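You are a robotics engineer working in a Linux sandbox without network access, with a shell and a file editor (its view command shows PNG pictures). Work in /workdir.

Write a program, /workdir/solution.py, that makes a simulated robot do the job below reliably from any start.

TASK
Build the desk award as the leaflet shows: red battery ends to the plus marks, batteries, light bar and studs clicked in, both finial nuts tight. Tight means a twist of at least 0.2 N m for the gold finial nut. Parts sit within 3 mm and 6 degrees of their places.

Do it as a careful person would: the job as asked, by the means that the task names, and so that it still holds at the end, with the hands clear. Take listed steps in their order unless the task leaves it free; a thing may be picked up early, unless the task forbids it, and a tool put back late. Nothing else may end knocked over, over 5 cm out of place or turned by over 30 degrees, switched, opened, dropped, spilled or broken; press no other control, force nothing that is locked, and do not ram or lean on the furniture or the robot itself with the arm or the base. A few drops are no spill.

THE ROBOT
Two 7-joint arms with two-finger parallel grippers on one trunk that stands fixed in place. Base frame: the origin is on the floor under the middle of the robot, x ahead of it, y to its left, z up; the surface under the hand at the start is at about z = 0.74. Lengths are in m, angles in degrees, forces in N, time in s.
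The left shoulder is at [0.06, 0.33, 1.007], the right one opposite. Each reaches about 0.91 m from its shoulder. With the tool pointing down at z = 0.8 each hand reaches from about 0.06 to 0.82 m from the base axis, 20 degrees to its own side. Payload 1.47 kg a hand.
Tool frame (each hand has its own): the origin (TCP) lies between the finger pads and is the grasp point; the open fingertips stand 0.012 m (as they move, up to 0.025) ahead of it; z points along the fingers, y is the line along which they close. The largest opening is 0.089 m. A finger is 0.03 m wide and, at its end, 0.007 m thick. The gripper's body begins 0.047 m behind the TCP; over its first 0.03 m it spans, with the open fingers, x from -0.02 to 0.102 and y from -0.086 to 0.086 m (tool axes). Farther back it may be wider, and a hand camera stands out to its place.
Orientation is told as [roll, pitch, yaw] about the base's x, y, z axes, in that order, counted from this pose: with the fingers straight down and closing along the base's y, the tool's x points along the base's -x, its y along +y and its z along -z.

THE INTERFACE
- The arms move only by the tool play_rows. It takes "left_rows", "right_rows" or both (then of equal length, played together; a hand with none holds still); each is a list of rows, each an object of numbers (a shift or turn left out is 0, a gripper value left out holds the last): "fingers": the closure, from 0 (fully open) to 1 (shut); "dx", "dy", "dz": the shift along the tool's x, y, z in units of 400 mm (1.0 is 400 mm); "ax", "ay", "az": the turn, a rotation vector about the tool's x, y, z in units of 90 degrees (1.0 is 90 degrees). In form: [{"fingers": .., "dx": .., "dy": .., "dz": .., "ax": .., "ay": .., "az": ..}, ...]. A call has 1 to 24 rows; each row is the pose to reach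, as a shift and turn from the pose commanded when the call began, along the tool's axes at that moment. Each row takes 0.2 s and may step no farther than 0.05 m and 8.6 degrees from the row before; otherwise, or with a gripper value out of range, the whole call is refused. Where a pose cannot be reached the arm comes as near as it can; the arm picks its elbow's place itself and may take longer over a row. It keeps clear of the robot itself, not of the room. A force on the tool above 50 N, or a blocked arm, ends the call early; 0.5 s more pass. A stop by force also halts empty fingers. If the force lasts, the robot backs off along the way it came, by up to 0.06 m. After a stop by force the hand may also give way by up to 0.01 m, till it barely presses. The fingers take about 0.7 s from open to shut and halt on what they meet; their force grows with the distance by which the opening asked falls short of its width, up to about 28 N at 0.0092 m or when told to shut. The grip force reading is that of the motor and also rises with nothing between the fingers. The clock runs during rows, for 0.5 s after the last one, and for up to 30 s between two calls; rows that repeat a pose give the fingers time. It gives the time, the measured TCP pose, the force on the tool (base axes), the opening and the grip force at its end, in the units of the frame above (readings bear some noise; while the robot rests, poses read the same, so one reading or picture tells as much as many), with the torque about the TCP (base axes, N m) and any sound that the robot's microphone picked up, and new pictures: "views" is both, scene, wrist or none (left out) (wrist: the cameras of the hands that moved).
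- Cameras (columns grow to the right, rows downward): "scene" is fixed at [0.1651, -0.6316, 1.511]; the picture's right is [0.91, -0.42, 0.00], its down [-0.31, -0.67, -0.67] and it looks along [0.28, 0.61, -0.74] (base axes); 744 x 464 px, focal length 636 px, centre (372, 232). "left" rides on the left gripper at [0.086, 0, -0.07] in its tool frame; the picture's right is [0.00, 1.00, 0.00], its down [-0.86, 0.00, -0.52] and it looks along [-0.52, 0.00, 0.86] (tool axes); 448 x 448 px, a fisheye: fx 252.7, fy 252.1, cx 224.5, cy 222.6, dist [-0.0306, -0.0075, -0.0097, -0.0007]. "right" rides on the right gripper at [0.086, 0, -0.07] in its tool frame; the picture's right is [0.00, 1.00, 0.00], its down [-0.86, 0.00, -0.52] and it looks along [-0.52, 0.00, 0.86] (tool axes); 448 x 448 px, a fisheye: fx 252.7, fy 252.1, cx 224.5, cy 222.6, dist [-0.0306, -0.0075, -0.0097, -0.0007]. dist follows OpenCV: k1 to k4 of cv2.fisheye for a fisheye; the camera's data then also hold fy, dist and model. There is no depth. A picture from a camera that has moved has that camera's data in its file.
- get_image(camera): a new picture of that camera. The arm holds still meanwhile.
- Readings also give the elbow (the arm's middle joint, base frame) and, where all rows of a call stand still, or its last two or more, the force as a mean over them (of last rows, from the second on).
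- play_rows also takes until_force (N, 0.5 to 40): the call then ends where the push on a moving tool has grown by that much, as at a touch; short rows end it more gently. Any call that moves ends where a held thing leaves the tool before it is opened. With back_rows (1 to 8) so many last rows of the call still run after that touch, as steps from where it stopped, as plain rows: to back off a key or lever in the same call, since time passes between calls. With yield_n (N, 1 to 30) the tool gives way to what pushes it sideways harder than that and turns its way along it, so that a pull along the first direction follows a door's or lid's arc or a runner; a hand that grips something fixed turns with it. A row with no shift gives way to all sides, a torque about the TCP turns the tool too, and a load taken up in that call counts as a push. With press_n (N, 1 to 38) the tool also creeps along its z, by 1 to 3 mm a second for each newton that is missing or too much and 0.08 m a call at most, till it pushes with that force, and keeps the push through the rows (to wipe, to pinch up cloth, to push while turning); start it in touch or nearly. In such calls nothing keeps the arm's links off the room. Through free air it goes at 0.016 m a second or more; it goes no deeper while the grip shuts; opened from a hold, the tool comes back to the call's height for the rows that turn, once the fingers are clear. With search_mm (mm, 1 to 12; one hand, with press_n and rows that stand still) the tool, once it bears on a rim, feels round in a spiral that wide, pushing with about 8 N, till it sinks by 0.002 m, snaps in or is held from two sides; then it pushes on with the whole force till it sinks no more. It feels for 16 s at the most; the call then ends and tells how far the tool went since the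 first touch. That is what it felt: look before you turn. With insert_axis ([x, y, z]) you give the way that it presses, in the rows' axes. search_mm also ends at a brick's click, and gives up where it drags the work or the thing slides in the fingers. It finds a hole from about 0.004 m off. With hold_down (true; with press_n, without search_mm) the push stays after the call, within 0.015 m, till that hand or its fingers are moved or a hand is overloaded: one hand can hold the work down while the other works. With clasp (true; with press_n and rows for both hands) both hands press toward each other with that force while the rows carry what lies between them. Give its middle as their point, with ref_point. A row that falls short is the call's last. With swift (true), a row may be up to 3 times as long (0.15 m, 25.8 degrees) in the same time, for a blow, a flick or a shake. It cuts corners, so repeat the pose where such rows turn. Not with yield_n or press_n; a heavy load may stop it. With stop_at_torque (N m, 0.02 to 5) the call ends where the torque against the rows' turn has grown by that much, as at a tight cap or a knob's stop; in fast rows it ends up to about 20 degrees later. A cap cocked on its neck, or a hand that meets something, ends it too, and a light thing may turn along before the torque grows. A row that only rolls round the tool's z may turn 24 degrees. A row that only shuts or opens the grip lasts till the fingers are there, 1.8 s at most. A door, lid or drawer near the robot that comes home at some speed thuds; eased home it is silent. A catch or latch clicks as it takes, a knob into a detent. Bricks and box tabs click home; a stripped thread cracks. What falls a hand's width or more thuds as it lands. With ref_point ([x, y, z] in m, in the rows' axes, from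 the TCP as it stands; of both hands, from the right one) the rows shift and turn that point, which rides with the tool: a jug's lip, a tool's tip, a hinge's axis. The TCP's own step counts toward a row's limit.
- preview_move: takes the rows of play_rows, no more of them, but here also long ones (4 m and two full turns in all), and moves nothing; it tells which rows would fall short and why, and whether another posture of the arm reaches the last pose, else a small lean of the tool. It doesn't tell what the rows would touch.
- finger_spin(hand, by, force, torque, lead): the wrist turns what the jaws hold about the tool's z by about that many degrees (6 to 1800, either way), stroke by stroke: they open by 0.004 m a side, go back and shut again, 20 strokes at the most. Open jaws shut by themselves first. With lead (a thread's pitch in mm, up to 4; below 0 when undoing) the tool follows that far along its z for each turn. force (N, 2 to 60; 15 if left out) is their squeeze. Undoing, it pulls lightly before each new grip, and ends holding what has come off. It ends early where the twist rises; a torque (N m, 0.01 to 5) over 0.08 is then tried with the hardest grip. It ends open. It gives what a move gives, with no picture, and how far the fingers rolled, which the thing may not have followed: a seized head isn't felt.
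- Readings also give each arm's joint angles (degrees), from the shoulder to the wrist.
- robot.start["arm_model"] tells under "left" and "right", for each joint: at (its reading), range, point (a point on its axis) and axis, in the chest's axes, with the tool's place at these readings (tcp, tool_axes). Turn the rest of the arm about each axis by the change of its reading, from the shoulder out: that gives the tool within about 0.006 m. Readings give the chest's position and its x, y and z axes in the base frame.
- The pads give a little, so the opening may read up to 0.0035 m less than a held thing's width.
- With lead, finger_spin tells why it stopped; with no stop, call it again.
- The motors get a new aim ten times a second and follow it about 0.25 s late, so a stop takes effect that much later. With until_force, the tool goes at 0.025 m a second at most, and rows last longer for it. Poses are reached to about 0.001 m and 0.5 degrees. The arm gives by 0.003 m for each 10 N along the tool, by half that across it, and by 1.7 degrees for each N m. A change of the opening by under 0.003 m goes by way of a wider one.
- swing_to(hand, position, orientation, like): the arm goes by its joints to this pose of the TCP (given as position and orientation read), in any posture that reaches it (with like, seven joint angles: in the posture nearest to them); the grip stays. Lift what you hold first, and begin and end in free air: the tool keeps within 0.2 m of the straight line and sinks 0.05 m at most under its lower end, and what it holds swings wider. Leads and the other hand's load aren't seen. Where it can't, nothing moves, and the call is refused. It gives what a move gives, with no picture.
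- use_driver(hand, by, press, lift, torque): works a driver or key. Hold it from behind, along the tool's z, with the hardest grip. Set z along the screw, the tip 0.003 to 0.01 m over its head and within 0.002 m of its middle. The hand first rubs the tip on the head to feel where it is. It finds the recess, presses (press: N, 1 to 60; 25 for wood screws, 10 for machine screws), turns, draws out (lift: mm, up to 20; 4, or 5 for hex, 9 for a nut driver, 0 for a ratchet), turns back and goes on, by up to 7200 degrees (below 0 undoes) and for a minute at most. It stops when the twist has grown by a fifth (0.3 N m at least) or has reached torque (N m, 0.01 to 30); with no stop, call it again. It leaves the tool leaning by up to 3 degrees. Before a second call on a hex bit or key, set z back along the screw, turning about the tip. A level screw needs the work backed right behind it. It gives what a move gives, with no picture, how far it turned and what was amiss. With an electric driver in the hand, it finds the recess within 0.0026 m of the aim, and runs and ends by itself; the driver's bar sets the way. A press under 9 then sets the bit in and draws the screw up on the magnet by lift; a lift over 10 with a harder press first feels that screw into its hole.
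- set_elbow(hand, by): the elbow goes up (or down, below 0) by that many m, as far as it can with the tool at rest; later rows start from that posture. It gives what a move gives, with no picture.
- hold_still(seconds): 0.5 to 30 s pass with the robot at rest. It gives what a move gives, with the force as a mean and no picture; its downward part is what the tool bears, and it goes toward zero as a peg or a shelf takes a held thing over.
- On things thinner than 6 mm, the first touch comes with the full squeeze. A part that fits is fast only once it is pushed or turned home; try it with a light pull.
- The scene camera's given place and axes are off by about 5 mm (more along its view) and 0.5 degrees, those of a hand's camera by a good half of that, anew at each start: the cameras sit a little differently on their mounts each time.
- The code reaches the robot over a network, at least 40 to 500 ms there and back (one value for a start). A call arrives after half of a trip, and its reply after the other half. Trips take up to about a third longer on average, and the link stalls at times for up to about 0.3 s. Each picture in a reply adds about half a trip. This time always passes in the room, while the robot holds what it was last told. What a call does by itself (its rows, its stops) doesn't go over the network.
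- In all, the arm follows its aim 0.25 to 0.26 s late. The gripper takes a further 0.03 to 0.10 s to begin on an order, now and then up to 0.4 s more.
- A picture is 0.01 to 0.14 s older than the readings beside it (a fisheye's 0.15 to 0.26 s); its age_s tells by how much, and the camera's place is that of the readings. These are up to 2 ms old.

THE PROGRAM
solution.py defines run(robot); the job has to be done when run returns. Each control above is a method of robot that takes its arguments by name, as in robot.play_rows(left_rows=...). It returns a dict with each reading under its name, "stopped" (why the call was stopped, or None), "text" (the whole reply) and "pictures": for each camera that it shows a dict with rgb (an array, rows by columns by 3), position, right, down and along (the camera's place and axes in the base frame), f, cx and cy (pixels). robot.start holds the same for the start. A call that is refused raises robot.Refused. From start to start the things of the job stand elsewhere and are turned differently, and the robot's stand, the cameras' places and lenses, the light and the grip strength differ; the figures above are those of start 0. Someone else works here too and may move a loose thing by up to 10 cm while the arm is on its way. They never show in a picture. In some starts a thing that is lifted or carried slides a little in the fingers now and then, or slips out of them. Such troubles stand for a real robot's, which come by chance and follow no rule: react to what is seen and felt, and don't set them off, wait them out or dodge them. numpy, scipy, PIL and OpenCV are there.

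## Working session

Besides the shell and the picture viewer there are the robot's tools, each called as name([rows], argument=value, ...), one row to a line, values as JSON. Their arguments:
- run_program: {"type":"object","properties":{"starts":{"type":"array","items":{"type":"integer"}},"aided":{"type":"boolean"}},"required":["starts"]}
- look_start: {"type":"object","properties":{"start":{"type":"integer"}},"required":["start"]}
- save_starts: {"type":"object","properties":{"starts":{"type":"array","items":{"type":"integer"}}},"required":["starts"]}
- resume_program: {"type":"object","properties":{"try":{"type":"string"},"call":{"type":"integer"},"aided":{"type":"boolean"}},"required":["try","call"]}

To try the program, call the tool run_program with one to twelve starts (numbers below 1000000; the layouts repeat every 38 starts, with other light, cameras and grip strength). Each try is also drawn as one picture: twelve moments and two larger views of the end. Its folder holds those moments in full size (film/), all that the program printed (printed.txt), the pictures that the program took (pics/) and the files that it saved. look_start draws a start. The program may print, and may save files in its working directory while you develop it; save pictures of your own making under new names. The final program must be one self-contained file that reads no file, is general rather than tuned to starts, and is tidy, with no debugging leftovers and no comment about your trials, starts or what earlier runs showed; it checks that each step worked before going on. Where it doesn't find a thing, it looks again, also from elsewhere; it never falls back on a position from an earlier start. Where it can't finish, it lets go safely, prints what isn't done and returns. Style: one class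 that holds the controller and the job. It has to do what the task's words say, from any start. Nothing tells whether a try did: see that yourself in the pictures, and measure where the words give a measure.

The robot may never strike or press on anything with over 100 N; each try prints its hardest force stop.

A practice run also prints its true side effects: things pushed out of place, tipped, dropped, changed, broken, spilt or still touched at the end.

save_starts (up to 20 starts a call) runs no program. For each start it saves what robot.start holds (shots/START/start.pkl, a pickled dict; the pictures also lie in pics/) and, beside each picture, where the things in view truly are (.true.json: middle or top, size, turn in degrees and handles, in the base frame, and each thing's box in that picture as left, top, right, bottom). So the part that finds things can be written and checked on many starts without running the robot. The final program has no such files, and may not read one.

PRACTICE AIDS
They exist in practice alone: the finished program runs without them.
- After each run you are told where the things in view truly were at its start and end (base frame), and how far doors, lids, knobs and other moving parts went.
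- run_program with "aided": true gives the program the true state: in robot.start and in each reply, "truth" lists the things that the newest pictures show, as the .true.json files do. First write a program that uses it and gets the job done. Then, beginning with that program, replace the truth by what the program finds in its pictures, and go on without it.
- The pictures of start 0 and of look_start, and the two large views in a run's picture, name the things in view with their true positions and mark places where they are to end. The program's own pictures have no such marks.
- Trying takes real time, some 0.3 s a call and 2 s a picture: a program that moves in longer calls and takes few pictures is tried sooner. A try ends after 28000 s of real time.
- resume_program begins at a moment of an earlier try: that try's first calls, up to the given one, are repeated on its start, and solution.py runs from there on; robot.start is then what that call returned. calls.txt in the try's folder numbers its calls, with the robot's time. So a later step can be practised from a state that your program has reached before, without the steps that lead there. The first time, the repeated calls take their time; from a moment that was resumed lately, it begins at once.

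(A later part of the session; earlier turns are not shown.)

View /workdir/tmp/a.png

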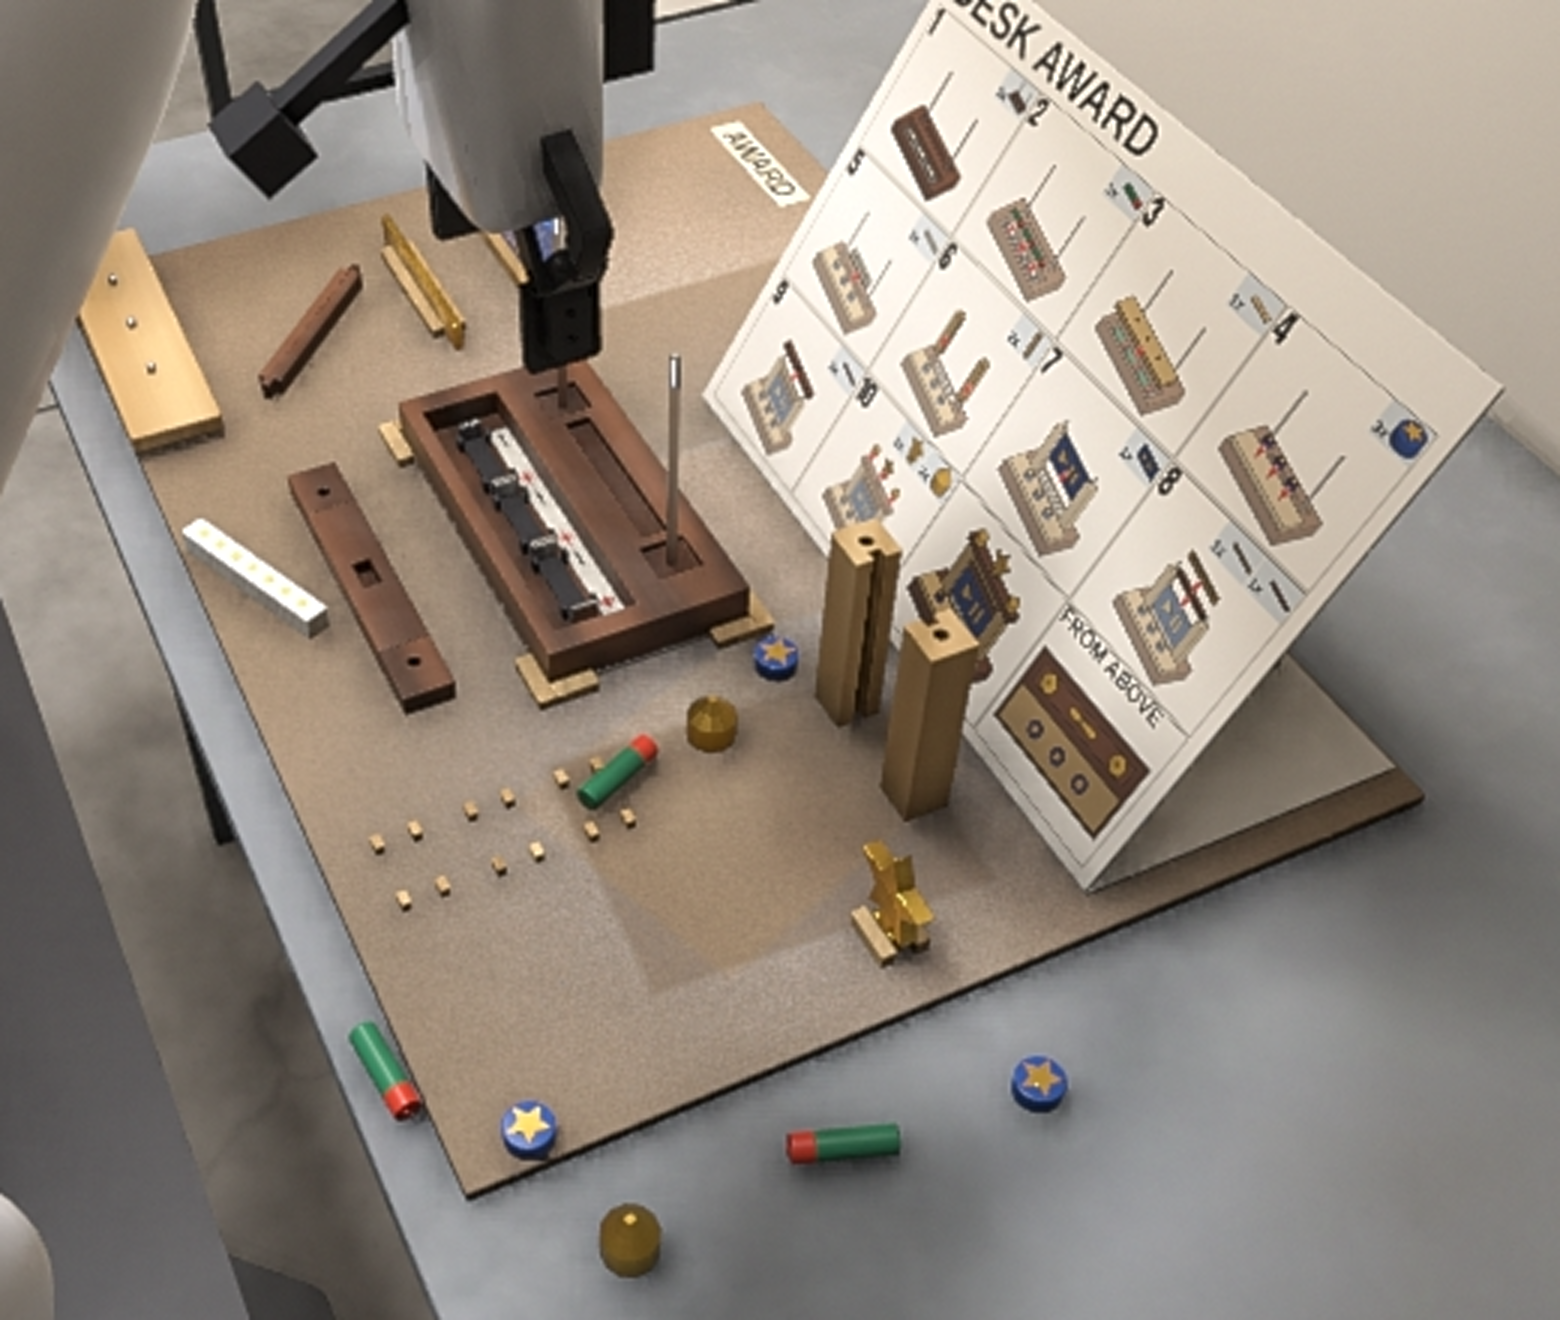

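View /workdir/tmp/b.png

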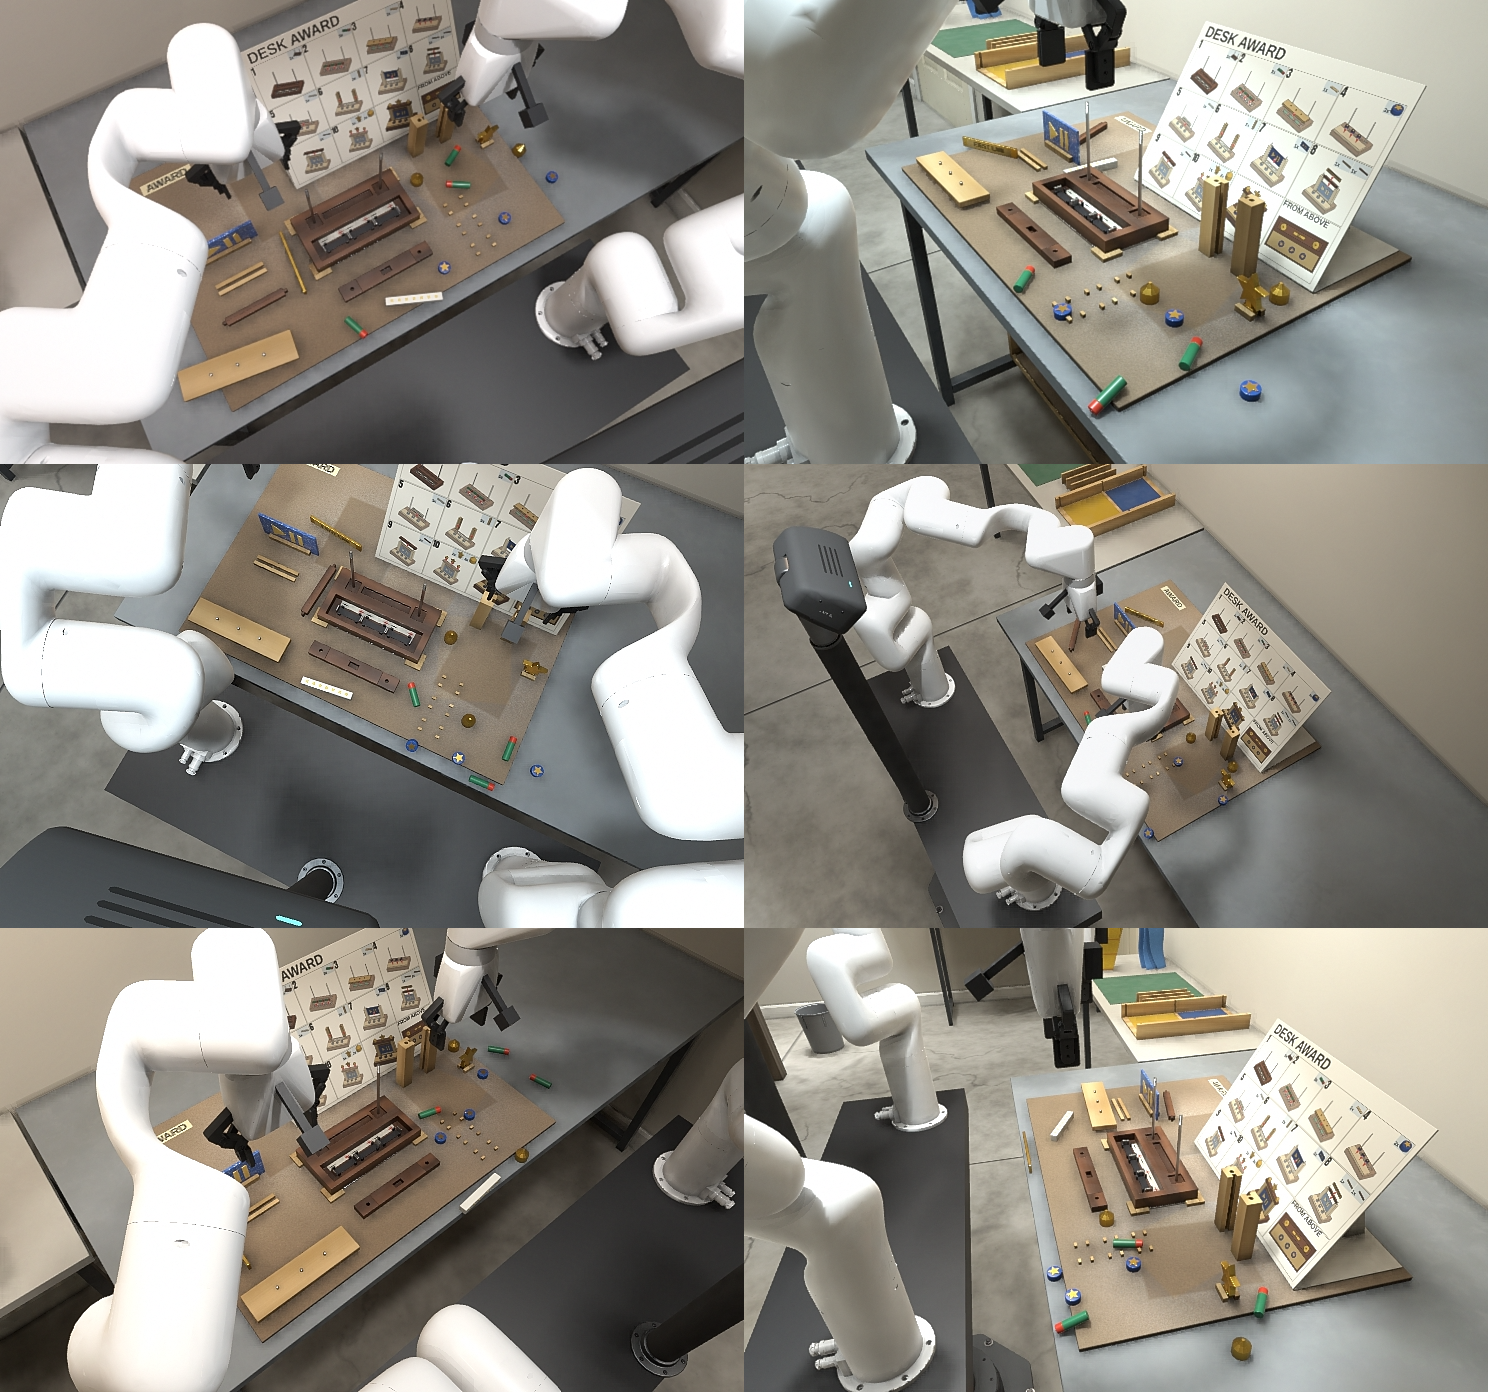

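```bash
cd /workdir; cat > tmp/tr.py <<'E'
import json,pickle,collections
import numpy as np
allt={}
for i in range(38):
    th={}
    for c in ['scene','right','left']:
        d=json.load(open(f'shots/{i}/pics/000_{c}.true.json'))
        for t in d['things']:
            th[(t['name'],tuple(t['centre']))]=t
    allt[i]=list(th.values())
pickle.dump(allt,open('tmp/allt.pkl','wb'))
names=sorted({t['name'] for v in allt.values() for t in v})
print(names)
for n in names:
    print('==',n)
    for i in range(38):
        ts=[t for t in allt[i] if t['name']==n]
        print(i,' | '.join(f"{t['centre'][0]:.3f} {t['centre'][1]:.3f} {t['centre'][2]:.3f} y{t['yaw']:.0f}"+(f" t{t['tilt']}" if t['tilt'] else '') for t in ts),end=';  ' if len(ts)<2 and i%4!=3 else '\n')
    print()
E
python3 tmp/tr.py
```

```text
['blue play panel', 'blue star stud', 'gold finial nut', 'gold name panel', 'gold star crest', 'green battery cell', 'grooved maple pillar', 'maple battery cover', 'walnut middle rail', 'walnut top beam']
== blue play panel
0 0.549 0.380 0.784 y-90;  1 0.499 0.180 0.784 y-90;  2 0.599 0.180 0.784 y-90;  3 0.499 0.380 0.784 y-90
4 0.649 0.230 0.784 y-90;  5 0.599 0.380 0.784 y-90;  6 0.599 0.230 0.784 y-90;  7 0.599 0.230 0.784 y-90
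8 0.549 0.280 0.784 y-90;  9 0.649 0.280 0.784 y-90;  10 0.499 0.230 0.784 y-90;  11 0.599 0.180 0.784 y-90
12 0.549 0.330 0.784 y-90;  13 0.649 0.280 0.784 y-90;  14 0.499 0.330 0.784 y-90;  15 0.499 0.330 0.784 y-90
16 0.599 0.180 0.784 y-90;  17 0.549 0.230 0.784 y-90;  18 0.499 0.230 0.784 y-90;  19 0.649 0.380 0.784 y-90
20 0.549 0.280 0.784 y-90;  21 0.599 0.230 0.784 y-90;  22 0.599 0.230 0.784 y-90;  23 0.549 0.180 0.784 y-90
24 0.649 0.230 0.784 y-90;  25 0.649 0.280 0.784 y-90;  26 0.499 0.380 0.784 y-90;  27 0.499 0.230 0.784 y-90
28 0.549 0.330 0.784 y-90;  29 0.549 0.380 0.784 y-90;  30 0.499 0.230 0.784 y-90;  31 0.499 0.280 0.784 y-90
32 0.649 0.280 0.784 y-90;  33 0.649 0.280 0.784 y-90;  34 0.499 0.330 0.784 y-90;  35 0.499 0.330 0.784 y-90
36 0.599 0.330 0.784 y-90;  37 0.499 0.330 0.784 y-90;  
== blue star stud
0 0.301 -0.226 0.754 y-127 | 0.534 -0.019 0.754 y-111 | 0.522 -0.297 0.745 y18
1 0.281 -0.334 0.754 y77 | 0.253 -0.172 0.754 y-115 | 0.311 -0.477 0.745 y-101
2 0.457 -0.359 0.754 y-46 | 0.455 -0.500 0.745 y48 | 0.345 -0.267 0.754 y75
3 0.224 -0.139 0.754 y95 | 0.208 -0.046 0.751 y148 t33 | 0.270 -0.289 0.745 y111
4 0.356 -0.361 0.750 y-33 t29 | 0.566 -0.384 0.754 y163 | 0.531 -0.233 0.754 y118
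5 0.508 -0.212 0.754 y136 | 0.435 -0.013 0.754 y162 | 0.442 -0.104 0.754 y26
6 0.322 -0.304 0.754 y149 | 0.427 -0.263 0.754 y-164 | 0.302 -0.243 0.745 y-61
7 0.309 -0.396 0.750 y-64 t30 | 0.542 -0.197 0.754 y171 | 0.303 -0.323 0.750 y117 t25
8 0.291 -0.162 0.754 y-65 | 0.406 -0.244 0.754 y30 | 0.541 -0.305 0.754 y32
9 0.527 -0.170 0.754 y-88 | 0.669 -0.080 0.754 y-67 | 0.647 -0.346 0.751 y88 t35
10 0.360 -0.361 0.754 y-30 | 0.343 -0.176 0.754 y-19 | 0.376 -0.250 0.754 y91
11 0.389 -0.377 0.754 y-49 | 0.353 -0.447 0.751 y-64 t33 | 0.575 -0.479 0.745 y8
12 0.272 -0.001 0.754 y26 | 0.338 -0.119 0.754 y94 | 0.465 -0.285 0.754 y2
13 0.566 -0.329 0.754 y-138 | 0.568 -0.183 0.754 y135 | 0.650 -0.277 0.754 y-102
14 0.301 -0.250 0.754 y2 | 0.417 -0.196 0.754 y-110 | 0.340 -0.160 0.754 y76
15 0.295 -0.186 0.754 y5 | 0.283 -0.297 0.751 y1 t31 | 0.328 -0.057 0.754 y15
16 0.378 -0.210 0.754 y-2 | 0.350 -0.419 0.754 y71 | 0.450 -0.331 0.754 y-58
17 0.429 -0.381 0.754 y-166 | 0.376 -0.369 0.754 y19 | 0.502 -0.260 0.754 y-45
18 0.199 -0.153 0.745 y105 | 0.199 -0.218 0.745 y153 | 0.403 -0.264 0.754 y-120
19 0.367 0.121 0.754 y32 | 0.359 -0.195 0.752 y173 t38 | 0.354 -0.047 0.752 y100 t83
20 0.614 -0.382 0.745 y-61 | 0.370 -0.241 0.754 y93 | 0.410 -0.113 0.754 y164
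21 0.331 -0.398 0.751 y-100 t30 | 0.600 -0.424 0.745 y-9 | 0.396 -0.364 0.754 y-93
22 0.382 -0.298 0.754 y-157 | 0.389 -0.437 0.745 y136 | 0.323 -0.077 0.754 y76
23 0.397 -0.400 0.754 y-64 | 0.302 -0.360 0.754 y111 | 0.594 -0.487 0.745 y-64
24 0.489 -0.477 0.745 y176 | 0.545 -0.167 0.754 y-58 | 0.358 -0.278 0.751 y148 t33
25 0.564 -0.333 0.754 y-164 | 0.612 -0.193 0.754 y-154 | 0.369 -0.349 0.750 y110 t30
26 0.439 -0.329 0.745 y-144 | 0.542 -0.272 0.745 y125 | 0.209 0.100 0.752 y168 t37
27 0.518 -0.370 0.754 y91 | 0.335 -0.154 0.754 y98 | 0.233 -0.399 0.750 y-88 t28
28 0.255 -0.157 0.752 y90 t83 | 0.311 -0.283 0.754 y-143 | 0.497 -0.121 0.754 y76
29 0.598 -0.314 0.745 y24 | 0.259 0.002 0.751 y120 t35 | 0.440 -0.037 0.754 y-71
30 0.424 -0.233 0.754 y-98 | 0.512 -0.400 0.752 y-157 t83 | 0.244 -0.114 0.754 y43
31 0.357 -0.131 0.754 y23 | 0.318 -0.218 0.754 y-18 | 0.534 -0.370 0.745 y134
32 0.421 -0.299 0.754 y-6 | 0.406 -0.397 0.745 y82 | 0.422 -0.252 0.754 y2
33 0.358 -0.169 0.751 y-74 t33 | 0.512 -0.332 0.754 y-165 | 0.441 -0.216 0.754 y-4
34 0.203 -0.176 0.745 y146 | 0.247 -0.032 0.754 y-16 | 0.270 -0.116 0.754 y-112
35 0.491 -0.258 0.754 y72 | 0.198 -0.098 0.745 y-112 | 0.337 -0.366 0.745 y176
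36 0.350 -0.042 0.754 y108 | 0.428 -0.296 0.751 y-70 t36 | 0.507 -0.250 0.754 y88
37 0.209 -0.269 0.751 y-54 t35 | 0.509 -0.068 0.754 y-107 | 0.238 -0.012 0.754 y-61

== gold finial nut
0 0.321 -0.289 0.754 y-167 | 0.480 -0.048 0.763 y-118
1 0.442 -0.225 0.763 y39 | 0.396 -0.453 0.758 y-73 t25
2 0.459 -0.303 0.763 y-26 | 0.602 -0.402 0.763 y85
3 0.447 -0.024 0.763 y5 | 0.301 -0.127 0.763 y68
4 0.645 -0.320 0.763 y178 | 0.601 -0.190 0.763 y-165
5 0.301 -0.115 0.754 y160 | 0.613 -0.222 0.763 y29
6 0.531 -0.442 0.754 y-79 | 0.409 -0.149 0.763 y70
7 0.419 -0.388 0.763 y-54 | 0.426 -0.158 0.763 y68
8 0.517 -0.390 0.754 y23 | 0.353 -0.162 0.763 y17
9 0.366 -0.167 0.763 y50 | 0.512 -0.259 0.763 y-39
10 0.200 -0.186 0.758 y131 t22 | 0.504 -0.450 0.754 y-33
11 0.350 -0.191 0.763 y71 | 0.401 -0.206 0.763 y123
12 0.333 -0.345 0.754 y105 | 0.462 -0.221 0.763 y27
13 0.352 0.049 0.758 y-24 t26 | 0.419 -0.099 0.763 y-160
14 0.458 -0.095 0.763 y75 | 0.587 -0.329 0.754 y-171
15 0.227 -0.044 0.763 y124 | 0.224 -0.195 0.763 y-94
16 0.429 -0.258 0.763 y-148 | 0.567 -0.527 0.754 y132
17 0.549 -0.332 0.763 y34 | 0.410 -0.465 0.754 y-53
18 0.452 -0.213 0.763 y-36 | 0.358 -0.379 0.763 y-20
19 0.530 -0.276 0.754 y-173 | 0.494 -0.331 0.754 y103
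20 0.297 -0.219 0.763 y75 | 0.403 -0.321 0.763 y21
21 0.471 -0.216 0.763 y24 | 0.329 -0.167 0.763 y23
22 0.521 -0.413 0.754 y42 | 0.537 -0.208 0.763 y-27
23 0.433 -0.305 0.763 y-67 | 0.371 -0.216 0.763 y173
24 0.541 -0.227 0.763 y176 | 0.528 -0.333 0.763 y110
25 0.433 -0.160 0.763 y-136 | 0.401 -0.212 0.763 y116
26 0.234 -0.219 0.763 y92 | 0.516 0.000 0.763 y149
27 0.403 -0.355 0.763 y-121 | 0.431 -0.245 0.763 y0
28 0.537 -0.306 0.758 y-59 t22 | 0.299 -0.020 0.763 y67
29 0.306 -0.134 0.763 y171 | 0.381 -0.112 0.763 y125
30 0.246 -0.357 0.763 y108 | 0.253 -0.213 0.763 y-61
31 0.238 -0.377 0.754 y28 | 0.247 0.000 0.763 y27
32 0.520 -0.400 0.754 y153 | 0.352 -0.273 0.758 y-102 t26
33 0.651 -0.279 0.763 y9 | 0.534 -0.169 0.763 y-45
34 0.280 -0.254 0.763 y-89 | 0.404 -0.157 0.763 y138
35 0.229 -0.222 0.763 y100 | 0.289 -0.217 0.763 y-16
36 0.321 0.031 0.763 y-8 | 0.413 -0.348 0.754 y136
37 0.594 0.184 0.763 y-155 | 0.202 -0.221 0.758 y29 t27

== gold name panel
0 0.480 0.380 0.759 y-90;  1 0.408 0.079 0.759 y-6;  2 0.485 0.266 0.759 y117;  3 0.559 0.300 0.759 y82
4 0.726 0.245 0.759 y120;  5 0.504 0.445 0.759 y-1;  6 0.294 0.109 0.750 y-90;  7 0.693 0.261 0.759 y-106
8 0.626 0.173 0.759 y-12;  9 0.739 0.270 0.759 y74;  10 0.578 0.202 0.759 y67;  11 0.508 0.140 0.759 y-80
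12 0.244 0.356 0.746 y-101 t106;  13 0.471 0.326 0.759 y93;  14 0.325 0.288 0.759 y96;  15 0.567 0.385 0.759 y109
16 0.682 0.212 0.759 y127;  17 0.638 0.210 0.759 y-112;  18 0.358 0.215 0.759 y106;  19 0.565 0.335 0.759 y-87
20 0.520 0.177 0.759 y-174;  21 0.362 0.151 0.759 y-11;  22 0.478 0.238 0.759 y-117;  23 0.645 0.140 0.759 y-131
24 0.669 0.000 0.759 y84;  25 0.751 0.237 0.759 y-178;  26 0.580 0.258 0.759 y11;  27 0.574 0.191 0.759 y-54
28 0.635 0.238 0.759 y93;  29 0.381 0.427 0.759 y-96;  30 0.281 0.325 0.759 y-77;  31 0.557 0.339 0.759 y-77
32 0.556 0.190 0.759 y-177;  33 0.580 0.280 0.759 y-90;  34 0.585 0.189 0.759 y17;  35 0.400 0.393 0.759 y94
36 0.446 0.398 0.759 y-21;  37 0.410 0.367 0.759 y80;  
== gold star crest
0 0.500 -0.200 0.780 y-90;  1 0.450 -0.400 0.780 y-90;  2 0.550 -0.400 0.780 y-90;  3 0.450 -0.200 0.780 y-90
4 0.600 -0.350 0.780 y-90;  5 0.550 -0.200 0.780 y-90;  6 0.550 -0.350 0.780 y-90;  7 0.550 -0.350 0.780 y-90
8 0.500 -0.300 0.780 y-90;  9 0.600 -0.300 0.780 y-90;  10 0.450 -0.350 0.780 y-90;  11 0.550 -0.400 0.780 y-90
12 0.500 -0.250 0.780 y-90;  13 0.600 -0.300 0.780 y-90;  14 0.450 -0.250 0.780 y-90;  15 0.450 -0.250 0.780 y-90
16 0.550 -0.400 0.780 y-90;  17 0.500 -0.350 0.780 y-90;  18 0.450 -0.350 0.780 y-90;  19 0.600 -0.200 0.780 y-90
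20 0.500 -0.300 0.780 y-90;  21 0.550 -0.350 0.780 y-90;  22 0.550 -0.350 0.780 y-90;  23 0.500 -0.400 0.780 y-90
24 0.600 -0.350 0.780 y-90;  25 0.600 -0.300 0.780 y-90;  26 0.450 -0.200 0.780 y-90;  27 0.450 -0.350 0.780 y-90
28 0.500 -0.250 0.780 y-90;  29 0.500 -0.200 0.780 y-90;  30 0.450 -0.350 0.780 y-90;  31 0.450 -0.300 0.780 y-90
32 0.600 -0.300 0.780 y-90;  33 0.600 -0.300 0.780 y-90;  34 0.450 -0.250 0.780 y-90;  35 0.450 -0.250 0.780 y-90
36 0.550 -0.250 0.780 y-90;  37 0.450 -0.250 0.780 y-90;  
== green battery cell
0 0.255 -0.166 0.747 y-84 | 0.423 -0.056 0.756 y24 | 0.426 -0.287 0.747 y161 t43
1 0.236 0.034 0.756 y-162 | 0.391 -0.293 0.756 y57 | 0.453 -0.321 0.756 y-62
2 0.337 -0.174 0.756 y41 | 0.431 -0.423 0.756 y31 | 0.312 -0.423 0.755 y-172 t20
3 0.303 -0.006 0.756 y40 | 0.285 -0.222 0.756 y1 | 0.201 -0.200 0.747 y-87 t79
4 0.391 0.005 0.756 y75 | 0.402 -0.090 0.756 y-113 | 0.392 -0.146 0.756 y-157
5 0.543 -0.302 0.747 y-143 | 0.499 -0.041 0.756 y-105 | 0.414 -0.303 0.747 y12
6 0.430 -0.217 0.756 y-15 | 0.589 -0.382 0.756 y55 | 0.313 -0.349 0.756 y-179 t21
7 0.355 -0.215 0.756 y-90 | 0.448 -0.455 0.747 y139 | 0.458 -0.281 0.756 y-65
8 0.471 -0.413 0.747 y-84 | 0.389 -0.382 0.747 y-8 | 0.450 -0.318 0.756 y18
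9 0.517 -0.373 0.747 y-79 | 0.569 -0.230 0.756 y-37 | 0.419 -0.209 0.756 y-2
10 0.202 -0.324 0.747 y103 | 0.233 -0.258 0.756 y-143 | 0.384 -0.429 0.747 y-145
11 0.503 -0.398 0.756 y48 | 0.338 -0.141 0.756 y32 | 0.417 -0.262 0.756 y-169
12 0.339 -0.043 0.756 y-3 | 0.483 -0.061 0.756 y-162 | 0.284 -0.297 0.747 y179
13 0.435 -0.414 0.747 y105 | 0.398 -0.287 0.756 y9 | 0.668 -0.397 0.747 y0 t95
14 0.262 -0.056 0.756 y76 | 0.292 -0.313 0.752 y109 t11 | 0.438 -0.151 0.756 y13
15 0.319 -0.111 0.756 y24 | 0.249 0.036 0.756 y17 | 0.394 -0.143 0.756 y88
16 0.346 -0.348 0.756 y-56 | 0.327 -0.243 0.756 y77 | 0.348 -0.174 0.756 y2
17 0.291 -0.326 0.756 y155 | 0.571 -0.405 0.752 y-73 t14 | 0.433 -0.245 0.756 y-118
18 0.280 -0.169 0.756 y28 | 0.496 -0.379 0.756 y-4 | 0.279 -0.392 0.755 y-105 t22
19 0.570 -0.170 0.756 y94 | 0.609 -0.023 0.756 y-175 | 0.546 -0.046 0.756 y-46
20 0.347 -0.369 0.747 y51 t146 | 0.275 -0.093 0.756 y-153 | 0.259 -0.346 0.747 y152
21 0.471 -0.358 0.756 y156 | 0.507 -0.450 0.747 y-91 | 0.468 -0.270 0.756 y12
22 0.343 -0.180 0.756 y-171 | 0.554 -0.270 0.756 y-79 | 0.399 -0.389 0.756 y-170
23 0.267 -0.223 0.756 y103 | 0.285 -0.485 0.747 y-51 t72 | 0.468 -0.454 0.753 y98 t14
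24 0.458 -0.268 0.756 y47 | 0.465 -0.381 0.756 y-156 | 0.656 -0.380 0.756 y41
25 0.484 -0.337 0.756 y-59 | 0.564 -0.114 0.756 y-1 | 0.531 -0.242 0.756 y-86
26 0.320 -0.272 0.747 y-2 | 0.227 0.014 0.756 y-167 | 0.407 -0.029 0.756 y-149
27 0.216 -0.071 0.756 y95 | 0.410 -0.176 0.756 y80 | 0.227 -0.310 0.756 y-138
28 0.470 -0.382 0.747 y63 | 0.563 0.030 0.756 y-99 | 0.418 -0.201 0.756 y60
29 0.404 -0.218 0.756 y130 | 0.560 -0.205 0.756 y-58 | 0.273 -0.206 0.756 y-52
30 0.390 -0.367 0.756 y-52 | 0.302 -0.172 0.756 y100 | 0.370 -0.438 0.747 y-1
31 0.376 -0.219 0.756 y-48 | 0.514 -0.301 0.756 y-100 | 0.357 -0.316 0.756 y-105
32 0.497 -0.324 0.756 y121 | 0.587 -0.154 0.756 y-60 | 0.595 -0.224 0.756 y175
33 0.456 -0.163 0.756 y1 t77 | 0.505 -0.388 0.747 y-45 | 0.404 -0.313 0.756 y-130
34 0.407 -0.348 0.747 y-11 | 0.542 -0.333 0.747 y170 | 0.359 -0.328 0.747 y152 t91
35 0.212 0.188 0.755 y170 t21 | 0.486 -0.359 0.747 y-102 | 0.391 -0.245 0.756 y-91
36 0.485 -0.075 0.756 y-41 | 0.548 -0.389 0.747 y-93 | 0.357 0.156 0.756 y66
37 0.413 -0.136 0.756 y155 | 0.315 -0.062 0.756 y-7 | 0.282 -0.266 0.756 y157

== grooved maple pillar
0 0.555 -0.060 0.809 y-90 | 0.555 -0.130 0.809 y90
1 0.505 -0.260 0.809 y-90 | 0.505 -0.330 0.809 y90
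2 0.605 -0.260 0.809 y-90 | 0.605 -0.330 0.809 y90
3 0.505 -0.060 0.809 y-90 | 0.505 -0.130 0.809 y90
4 0.655 -0.210 0.809 y-90 | 0.655 -0.280 0.809 y90
5 0.605 -0.060 0.809 y-90 | 0.605 -0.130 0.809 y90
6 0.605 -0.210 0.809 y-90 | 0.605 -0.280 0.809 y90
7 0.605 -0.210 0.809 y-90 | 0.605 -0.280 0.809 y90
8 0.555 -0.160 0.809 y-90 | 0.555 -0.230 0.809 y90
9 0.655 -0.160 0.809 y-90 | 0.655 -0.230 0.809 y90
10 0.505 -0.210 0.809 y-90 | 0.505 -0.280 0.809 y90
11 0.605 -0.260 0.809 y-90 | 0.605 -0.330 0.809 y90
12 0.555 -0.110 0.809 y-90 | 0.555 -0.180 0.809 y90
13 0.655 -0.160 0.809 y-90 | 0.655 -0.230 0.809 y90
14 0.505 -0.110 0.809 y-90 | 0.505 -0.180 0.809 y90
15 0.505 -0.110 0.809 y-90 | 0.505 -0.180 0.809 y90
16 0.605 -0.260 0.809 y-90 | 0.605 -0.330 0.809 y90
17 0.555 -0.210 0.809 y-90 | 0.555 -0.280 0.809 y90
18 0.505 -0.210 0.809 y-90 | 0.505 -0.280 0.809 y90
19 0.655 -0.060 0.809 y-90 | 0.655 -0.130 0.809 y90
20 0.555 -0.160 0.809 y-90 | 0.555 -0.230 0.809 y90
21 0.605 -0.210 0.809 y-90 | 0.605 -0.280 0.809 y90
22 0.605 -0.210 0.809 y-90 | 0.605 -0.280 0.809 y90
23 0.555 -0.260 0.809 y-90 | 0.555 -0.330 0.809 y90
24 0.655 -0.210 0.809 y-90 | 0.655 -0.280 0.809 y90
25 0.655 -0.160 0.809 y-90 | 0.655 -0.230 0.809 y90
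26 0.505 -0.060 0.809 y-90 | 0.505 -0.130 0.809 y90
27 0.505 -0.210 0.809 y-90 | 0.505 -0.280 0.809 y90
28 0.555 -0.110 0.809 y-90 | 0.555 -0.180 0.809 y90
29 0.555 -0.060 0.809 y-90 | 0.555 -0.130 0.809 y90
30 0.505 -0.210 0.809 y-90 | 0.505 -0.280 0.809 y90
31 0.505 -0.160 0.809 y-90 | 0.505 -0.230 0.809 y90
32 0.655 -0.160 0.809 y-90 | 0.655 -0.230 0.809 y90
33 0.655 -0.160 0.809 y-90 | 0.655 -0.230 0.809 y90
34 0.505 -0.110 0.809 y-90 | 0.505 -0.180 0.809 y90
35 0.505 -0.110 0.809 y-90 | 0.505 -0.180 0.809 y90
36 0.605 -0.110 0.809 y-90 | 0.605 -0.180 0.809 y90
37 0.505 -0.110 0.809 y-90 | 0.505 -0.180 0.809 y90

== maple battery cover
0 0.293 0.403 0.760 y89;  1 0.282 0.254 0.757 y-99 t2;  2 0.370 0.180 0.760 y-90;  3 0.270 0.380 0.760 y-90
4 0.416 0.212 0.760 y92;  5 0.370 0.380 0.760 y-90;  6 0.479 0.255 0.760 y-94;  7 0.370 0.230 0.760 y-90
8 0.282 0.119 0.760 y83;  9 0.420 0.280 0.760 y-90;  10 0.270 0.230 0.760 y-90;  11 0.427 0.208 0.760 y-101
12 0.320 0.330 0.760 y-90;  13 0.420 0.280 0.760 y-90;  14 0.270 0.330 0.760 y-90;  15 0.260 0.416 0.757 y89 t2
16 0.370 0.180 0.760 y-90;  17 0.320 0.230 0.760 y-90;  18 0.270 0.230 0.760 y-90;  19 0.420 0.380 0.760 y-90
20 0.320 0.280 0.760 y-90;  21 0.364 0.313 0.757 y93 t2;  22 0.370 0.230 0.760 y-90;  23 0.320 0.180 0.760 y-90
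24 0.422 0.326 0.757 y-112 t3;  25 0.420 0.280 0.760 y-90;  26 0.295 0.477 0.757 y91 t3;  27 0.270 0.230 0.760 y-90
28 0.314 0.421 0.757 y106 t3;  29 0.291 0.382 0.760 y-102;  30 0.356 0.327 0.757 y-94 t3;  31 0.270 0.280 0.760 y-90
32 0.378 0.222 0.760 y86;  33 0.420 0.318 0.760 y117;  34 0.270 0.330 0.760 y-90;  35 0.270 0.330 0.760 y-90
36 0.327 0.327 0.760 y87;  37 0.270 0.330 0.760 y-90;  
== walnut middle rail
0 0.399 0.365 0.755 y-134;  1 0.365 0.180 0.755 y-90;  2 0.689 0.217 0.755 y25;  3 0.424 0.273 0.755 y-4
4 0.508 0.296 0.755 y-129;  5 0.634 0.375 0.755 y81;  6 0.646 0.215 0.755 y78;  7 0.465 0.230 0.755 y-90
8 0.611 0.283 0.755 y75;  9 0.509 0.309 0.755 y-113;  10 0.391 0.208 0.755 y86;  11 0.676 0.225 0.755 y144
12 0.416 0.288 0.755 y109;  13 0.547 0.286 0.755 y-96;  14 0.579 0.331 0.755 y-78;  15 0.321 0.267 0.755 y-168
16 0.483 0.206 0.755 y92;  17 0.510 0.201 0.755 y-88;  18 0.583 0.248 0.755 y27;  19 0.754 0.283 0.755 y133
20 0.615 0.270 0.755 y69;  21 0.558 0.140 0.755 y-180;  22 0.693 0.170 0.755 y24;  23 0.241 0.099 0.748 y-84 t90
24 0.469 0.155 0.755 y178;  25 0.525 0.311 0.755 y69;  26 0.304 0.284 0.755 y-171;  27 0.355 0.290 0.755 y74
28 0.435 0.385 0.755 y89;  29 0.473 0.459 0.755 y-133;  30 0.578 0.283 0.755 y-148;  31 0.334 0.345 0.755 y-100
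32 0.515 0.280 0.755 y-90;  33 0.538 0.340 0.755 y-85;  34 0.367 0.416 0.755 y110;  35 0.573 0.259 0.755 y97
36 0.685 0.254 0.755 y17;  37 0.350 0.382 0.755 y-100;  
== walnut top beam
0 0.353 0.130 0.756 y-90;  1 0.303 -0.070 0.756 y-90;  2 0.403 -0.070 0.756 y-90;  3 0.303 0.130 0.756 y-90
4 0.453 -0.020 0.756 y-90;  5 0.403 0.130 0.756 y-90;  6 0.403 -0.020 0.756 y-90;  7 0.403 -0.020 0.756 y-90
8 0.353 0.030 0.756 y-90;  9 0.453 0.030 0.756 y-90;  10 0.303 -0.020 0.756 y-90;  11 0.403 -0.070 0.756 y-90
12 0.353 0.080 0.756 y-90;  13 0.474 -0.024 0.756 y89;  14 0.303 0.080 0.756 y-90;  15 0.303 0.080 0.756 y-90
16 0.403 -0.070 0.756 y-90;  17 0.353 -0.020 0.756 y-90;  18 0.318 -0.018 0.756 y79;  19 0.453 0.130 0.756 y-90
20 0.353 0.030 0.756 y-90;  21 0.403 -0.020 0.756 y-90;  22 0.403 -0.020 0.756 y-90;  23 0.353 -0.070 0.756 y-90
24 0.453 -0.020 0.756 y-90;  25 0.453 0.030 0.756 y-90;  26 0.303 0.130 0.756 y-90;  27 0.303 -0.020 0.756 y-90
28 0.353 0.080 0.756 y-90;  29 0.353 0.130 0.756 y-90;  30 0.303 -0.020 0.756 y-90;  31 0.303 0.030 0.756 y-90
32 0.453 0.030 0.756 y-90;  33 0.453 0.030 0.756 y-90;  34 0.303 0.080 0.756 y-90;  35 0.277 0.020 0.756 y-130
36 0.420 0.131 0.756 y-88;  37 0.303 0.080 0.756 y-90;  
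```

```bash
cd /workdir; python3 -c "
import cv2, numpy as np
ims=[cv2.imread(f'shots/{i}/pics/000_scene.png') for i in [7,10,12,13,19,23,28,35]]
cv2.imwrite('tmp/b.png',np.vstack([np.hstack(ims[i:i+2]) for i in (0,2,4,6)]))
import pickle
for i in range(38):
    s=pickle.load(open(f'shots/{i}/start.pkl','rb'))
    p=s['pictures']
    print(i,s['left_position'],s['right_position'],s['left_orientation'],s['right_orientation'],p['scene']['position'],p['scene']['f'],p['left']['f'],p['right']['f'],s['chest position'], s['left_joint angles'][6], s['right_joint angles'][6])
"
```

```text
0 [0.4593, 0.4012, 1.0638] [0.3906, -0.0284, 1.0563] [0.0, 0.0, 0.0] [0.0, 0.0, 0.0] [ 0.1651 -0.6316  1.511 ] 635.6 252.7 252.7 [0.0002, -0.0, 1.007] 167.3 -138.1
1 [0.4563, 0.0768, 1.0487] [0.3748, -0.2713, 1.0843] [0.0, 0.0, 0.0] [0.0, 0.0, 0.0] [0.0313 0.1172 1.7918] 557.7 252.7 252.7 [-0.0002, 0.0001, 1.0067] -147.5 -139.3
2 [0.3902, 0.034, 1.0924] [0.3725, -0.2745, 1.077] [0.0, 0.0, 0.0] [0.0, 0.0, 0.0] [ 0.0346 -0.8456  1.2711] 637.4 252.7 252.7 [0.0, 0.0001, 1.007] -138.5 -139.3
3 [0.4506, 0.4196, 1.0632] [0.4506, -0.1062, 1.01] [0.0, 0.0, 0.0] [0.0, 0.0, 0.0] [ 0.0376 -0.0462  1.7745] 522.4 252.7 252.7 [0.0001, 0.0002, 1.0072] 151.0 -150.2
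4 [0.4465, 0.121, 1.0225] [0.4085, -0.2175, 1.0365] [0.0, 0.0, 0.0] [0.0, -0.1, 0.0] [-0.047  -0.8581  2.2387] 637.4 252.7 252.7 [0.0001, -0.0, 1.0071] -149.0 -138.1
5 [0.4048, 0.3489, 1.0934] [0.4607, -0.0431, 1.0157] [0.0, 0.0, 0.1] [0.0, 0.0, 0.0] [-0.0068  0.5126  1.6482] 542.0 252.7 252.7 [-0.0001, 0.0, 1.0071] -137.4 -144.2
6 [0.4325, 0.1649, 1.066] [0.348, -0.1798, 1.1038] [0.0, 0.0, 0.0] [0.0, 0.0, 0.0] [ 0.2675 -0.8244  1.3671] 515.2 252.7 252.7 [-0.0, 0.0, 1.007] -153.0 -139.3
7 [0.4516, 0.1004, 1.0358] [0.4546, -0.3013, 0.9988] [0.0, 0.0, 0.0] [0.0, 0.0, 0.0] [ 0.0569 -0.      1.8   ] 507.1 252.7 252.7 [-0.0001, -0.0002, 1.0069] -149.8 -152.5
8 [0.4415, 0.1384, 1.0025] [0.3942, -0.2425, 1.0783] [0.0, 0.0, 0.0] [0.0, 0.0, 0.1] [-0.0271 -0.837   1.2218] 637.4 252.7 252.7 [-0.0001, -0.0, 1.007] -144.1 -139.0
9 [0.4126, 0.2094, 1.0454] [0.4271, -0.1786, 1.0591] [0.0, 0.0, 0.0] [0.0, -0.1, 0.0] [ 0.2135 -0.6976  1.4487] 557.5 252.7 252.7 [-0.0, 0.0001, 1.0071] -155.5 -139.1
10 [0.4449, 0.1271, 1.0276] [0.383, -0.2601, 1.1041] [0.0, 0.0, 0.0] [0.0, -0.1, 0.0] [0.0797 0.0582 1.8342] 465.8 252.7 252.7 [-0.0001, 0.0001, 1.0069] -148.7 -139.5
11 [0.4867, 0.0766, 1.0828] [0.4488, -0.3065, 1.0308] [0.0, 0.0, 0.1] [0.0, 0.0, 0.0] [ 0.1006 -0.7865  1.4493] 637.4 252.7 252.7 [-0.0002, -0.0001, 1.0071] -148.4 -155.6
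12 [0.4774, 0.3302, 1.0234] [0.4411, -0.1398, 1.0399] [0.0, 0.0, 0.1] [0.0, 0.0, 0.0] [0.0169 0.4401 1.6524] 525.4 252.7 252.7 [0.0, 0.0001, 1.0071] -158.3 -142.1
13 [0.4243, 0.1846, 1.0505] [0.3528, -0.6036, 1.0948] [0.0, 0.0, 0.0] [0.0, 0.0, 0.0] [-0.124  -0.6851  1.4948] 637.4 252.7 252.7 [0.0, 0.0001, 1.0069] -154.1 135.0
14 [0.3731, 0.1186, 1.0764] [0.4323, -0.1662, 1.0536] [0.0, 0.0, 0.0] [0.0, -0.1, 0.0] [ 0.0768 -0.8065  1.3093] 589.4 252.7 252.7 [-0.0, -0.0002, 1.0069] -138.5 -139.3
15 [0.4489, 0.2821, 1.034] [0.5031, -0.0616, 1.0458] [0.0, 0.0, 0.0] [0.0, 0.0, 0.0] [ 0.0634 -0.7514  1.217 ] 562.0 252.7 252.7 [-0.0, 0.0002, 1.0069] -159.4 -146.3
16 [0.4627, 0.01, 1.026] [0.4291, -0.3531, 1.0016] [0.0, 0.0, 0.0] [0.0, 0.0, 0.0] [-0.0387 -0.09    2.1442] 637.4 252.7 252.7 [0.0, 0.0, 1.007] -140.1 -152.4
17 [0.4518, 0.1005, 1.0158] [0.4056, -0.3672, 1.0399] [0.0, 0.0, 0.0] [0.0, 0.0, 0.0] [-0.0324 -0.7539  1.3635] 575.1 252.7 252.7 [-0.0002, -0.0002, 1.0069] -149.8 153.4
18 [0.4466, 0.1207, 1.0089] [0.4275, -0.3199, 1.0286] [0.0, 0.0, 0.0] [0.0, 0.0, 0.0] [ 0.0052 -1.0156  1.6682] 637.4 252.7 252.7 [-0.0001, -0.0, 1.0069] -149.1 153.9
19 [0.4511, 0.2857, 1.0199] [0.4435, -0.1321, 1.0256] [0.0, 0.0, 0.0] [0.0, 0.0, 0.0] [0.1337 0.2732 2.1216] 624.3 252.7 252.7 [0.0, 0.0001, 1.0069] -150.3 -149.0
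20 [0.4615, 0.2027, 1.0444] [0.4334, -0.1632, 1.0649] [0.0, 0.0, 0.0] [0.0, -0.1, 0.0] [ 0.1421 -0.8385  1.3855] 550.0 252.7 252.7 [0.0, -0.0001, 1.007] -151.3 -139.7
21 [0.453, 0.0938, 1.0305] [0.3756, -0.2704, 1.0995] [0.0, 0.0, 0.1] [0.0, 0.0, 0.0] [-0.017   0.8219  1.1078] 637.4 252.7 252.7 [-0.0, -0.0001, 1.0071] -149.1 -139.4
22 [0.4547, 0.0862, 1.0478] [0.3837, -0.2584, 1.0819] [0.0, 0.0, 0.0] [0.0, 0.0, 0.1] [0.1795 0.081  1.816 ] 426.6 252.7 252.7 [-0.0, 0.0001, 1.0071] -148.4 -139.1
23 [0.5296, 0.023, 1.0315] [0.382, -0.3819, 1.0693] [0.1, -0.1, 0.0] [0.0, 0.0, 0.0] [-0.024  -0.7448  1.4979] 535.5 252.7 252.7 [-0.0001, -0.0001, 1.0072] -141.7 148.9
24 [0.3789, 0.0993, 1.0967] [0.3909, -0.2475, 1.0524] [0.0, 0.0, 0.0] [0.0, 0.0, 0.0] [0.1092 0.2189 2.1622] 637.4 252.7 252.7 [0.0001, 0.0001, 1.007] -140.8 -138.8
25 [0.4408, 0.2144, 0.9949] [0.4441, -0.1303, 1.0381] [0.0, 0.0, 0.0] [0.0, 0.0, 0.0] [ 0.2133 -0.6937  1.3694] 490.6 252.7 252.7 [-0.0002, 0.0002, 1.0069] -159.2 -148.8
26 [0.3764, 0.2696, 1.0803] [0.4534, -0.0927, 1.0396] [0.0, 0.0, 0.1] [0.0, 0.0, 0.0] [-0.0796 -0.0063  2.1793] 637.4 252.7 252.7 [-0.0001, 0.0002, 1.0071] -134.2 -149.2
27 [0.4389, 0.1465, 1.0555] [0.4268, -0.1796, 1.0034] [0.0, 0.0, 0.0] [0.0, 0.0, 0.1] [ 0.067  -0.8244  1.2514] 521.8 252.7 252.7 [0.0, -0.0001, 1.0071] -151.8 -139.3
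28 [0.3854, 0.2566, 1.086] [0.4461, -0.1233, 1.0098] [0.0, 0.0, 0.0] [0.0, 0.0, 0.0] [ 0.1857 -0.8203  1.2881] 546.8 252.7 252.7 [-0.0, -0.0001, 1.007] -146.1 -150.3
29 [0.4135, 0.3377, 1.0369] [0.4854, -0.0836, 1.071] [0.0, 0.0, 0.0] [0.0, 0.0, 0.0] [1.8200e-02 1.1000e-03 1.8771e+00] 553.0 252.7 252.7 [-0.0001, -0.0001, 1.0071] 154.6 -149.6
30 [0.4342, 0.1601, 1.0006] [0.4009, -0.2313, 1.0989] [0.0, 0.0, 0.0] [0.0, 0.0, 0.1] [0.1035 0.1327 1.8118] 579.3 252.7 252.7 [-0.0, 0.0001, 1.007] -152.8 -139.4
31 [0.4183, 0.1986, 1.0372] [0.4387, -0.1472, 1.0254] [0.0, 0.0, 0.0] [0.0, 0.0, 0.0] [ 0.0865 -0.7784  1.4075] 528.0 252.7 252.7 [0.0002, -0.0001, 1.007] -154.8 -141.5
32 [0.3754, 0.1113, 1.0739] [0.4033, -0.2273, 1.0504] [0.0, 0.0, 0.0] [0.0, 0.0, 0.0] [ 0.0565 -0.6676  1.9589] 624.7 252.7 252.7 [0.0002, -0.0, 1.0071] -140.8 -138.6
33 [0.3788, 0.0993, 1.0951] [0.4241, -0.1855, 1.0741] [0.0, 0.0, 0.0] [0.0, -0.1, 0.0] [0.1559 0.6755 1.486 ] 496.9 252.7 252.7 [-0.0001, 0.0001, 1.0071] -140.8 -139.4
34 [0.4207, 0.1925, 1.0364] [0.4513, -0.1027, 1.0309] [0.0, 0.0, 0.0] [0.0, 0.0, 0.0] [ 0.0084 -0.781   1.2396] 605.3 252.7 252.7 [0.0001, 0.0, 1.0071] -145.4 -149.8
35 [0.4246, 0.1841, 1.0034] [0.3762, -0.1084, 1.1026] [0.0, 0.0, 0.0] [0.0, 0.0, 0.0] [-0.0343  0.0016  1.4857] 289.1 252.7 252.7 [0.0001, -0.0, 1.007] -154.2 -140.9
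36 [0.4359, 0.1555, 1.0552] [0.4239, -0.1857, 1.0244] [0.0, 0.0, 0.0] [0.0, 0.0, 0.1] [ 0.0781 -0.0183  1.7956] 637.4 252.7 252.7 [-0.0002, 0.0, 1.0071] -152.3 -139.1
37 [0.4009, 0.2314, 1.048] [0.4447, -0.1283, 1.0533] [0.0, 0.0, 0.0] [0.0, 0.0, 0.0] [ 0.162  -0.6627  1.3396] 485.4 252.7 252.7 [0.0, 0.0001, 1.0069] -156.9 -148.6
```

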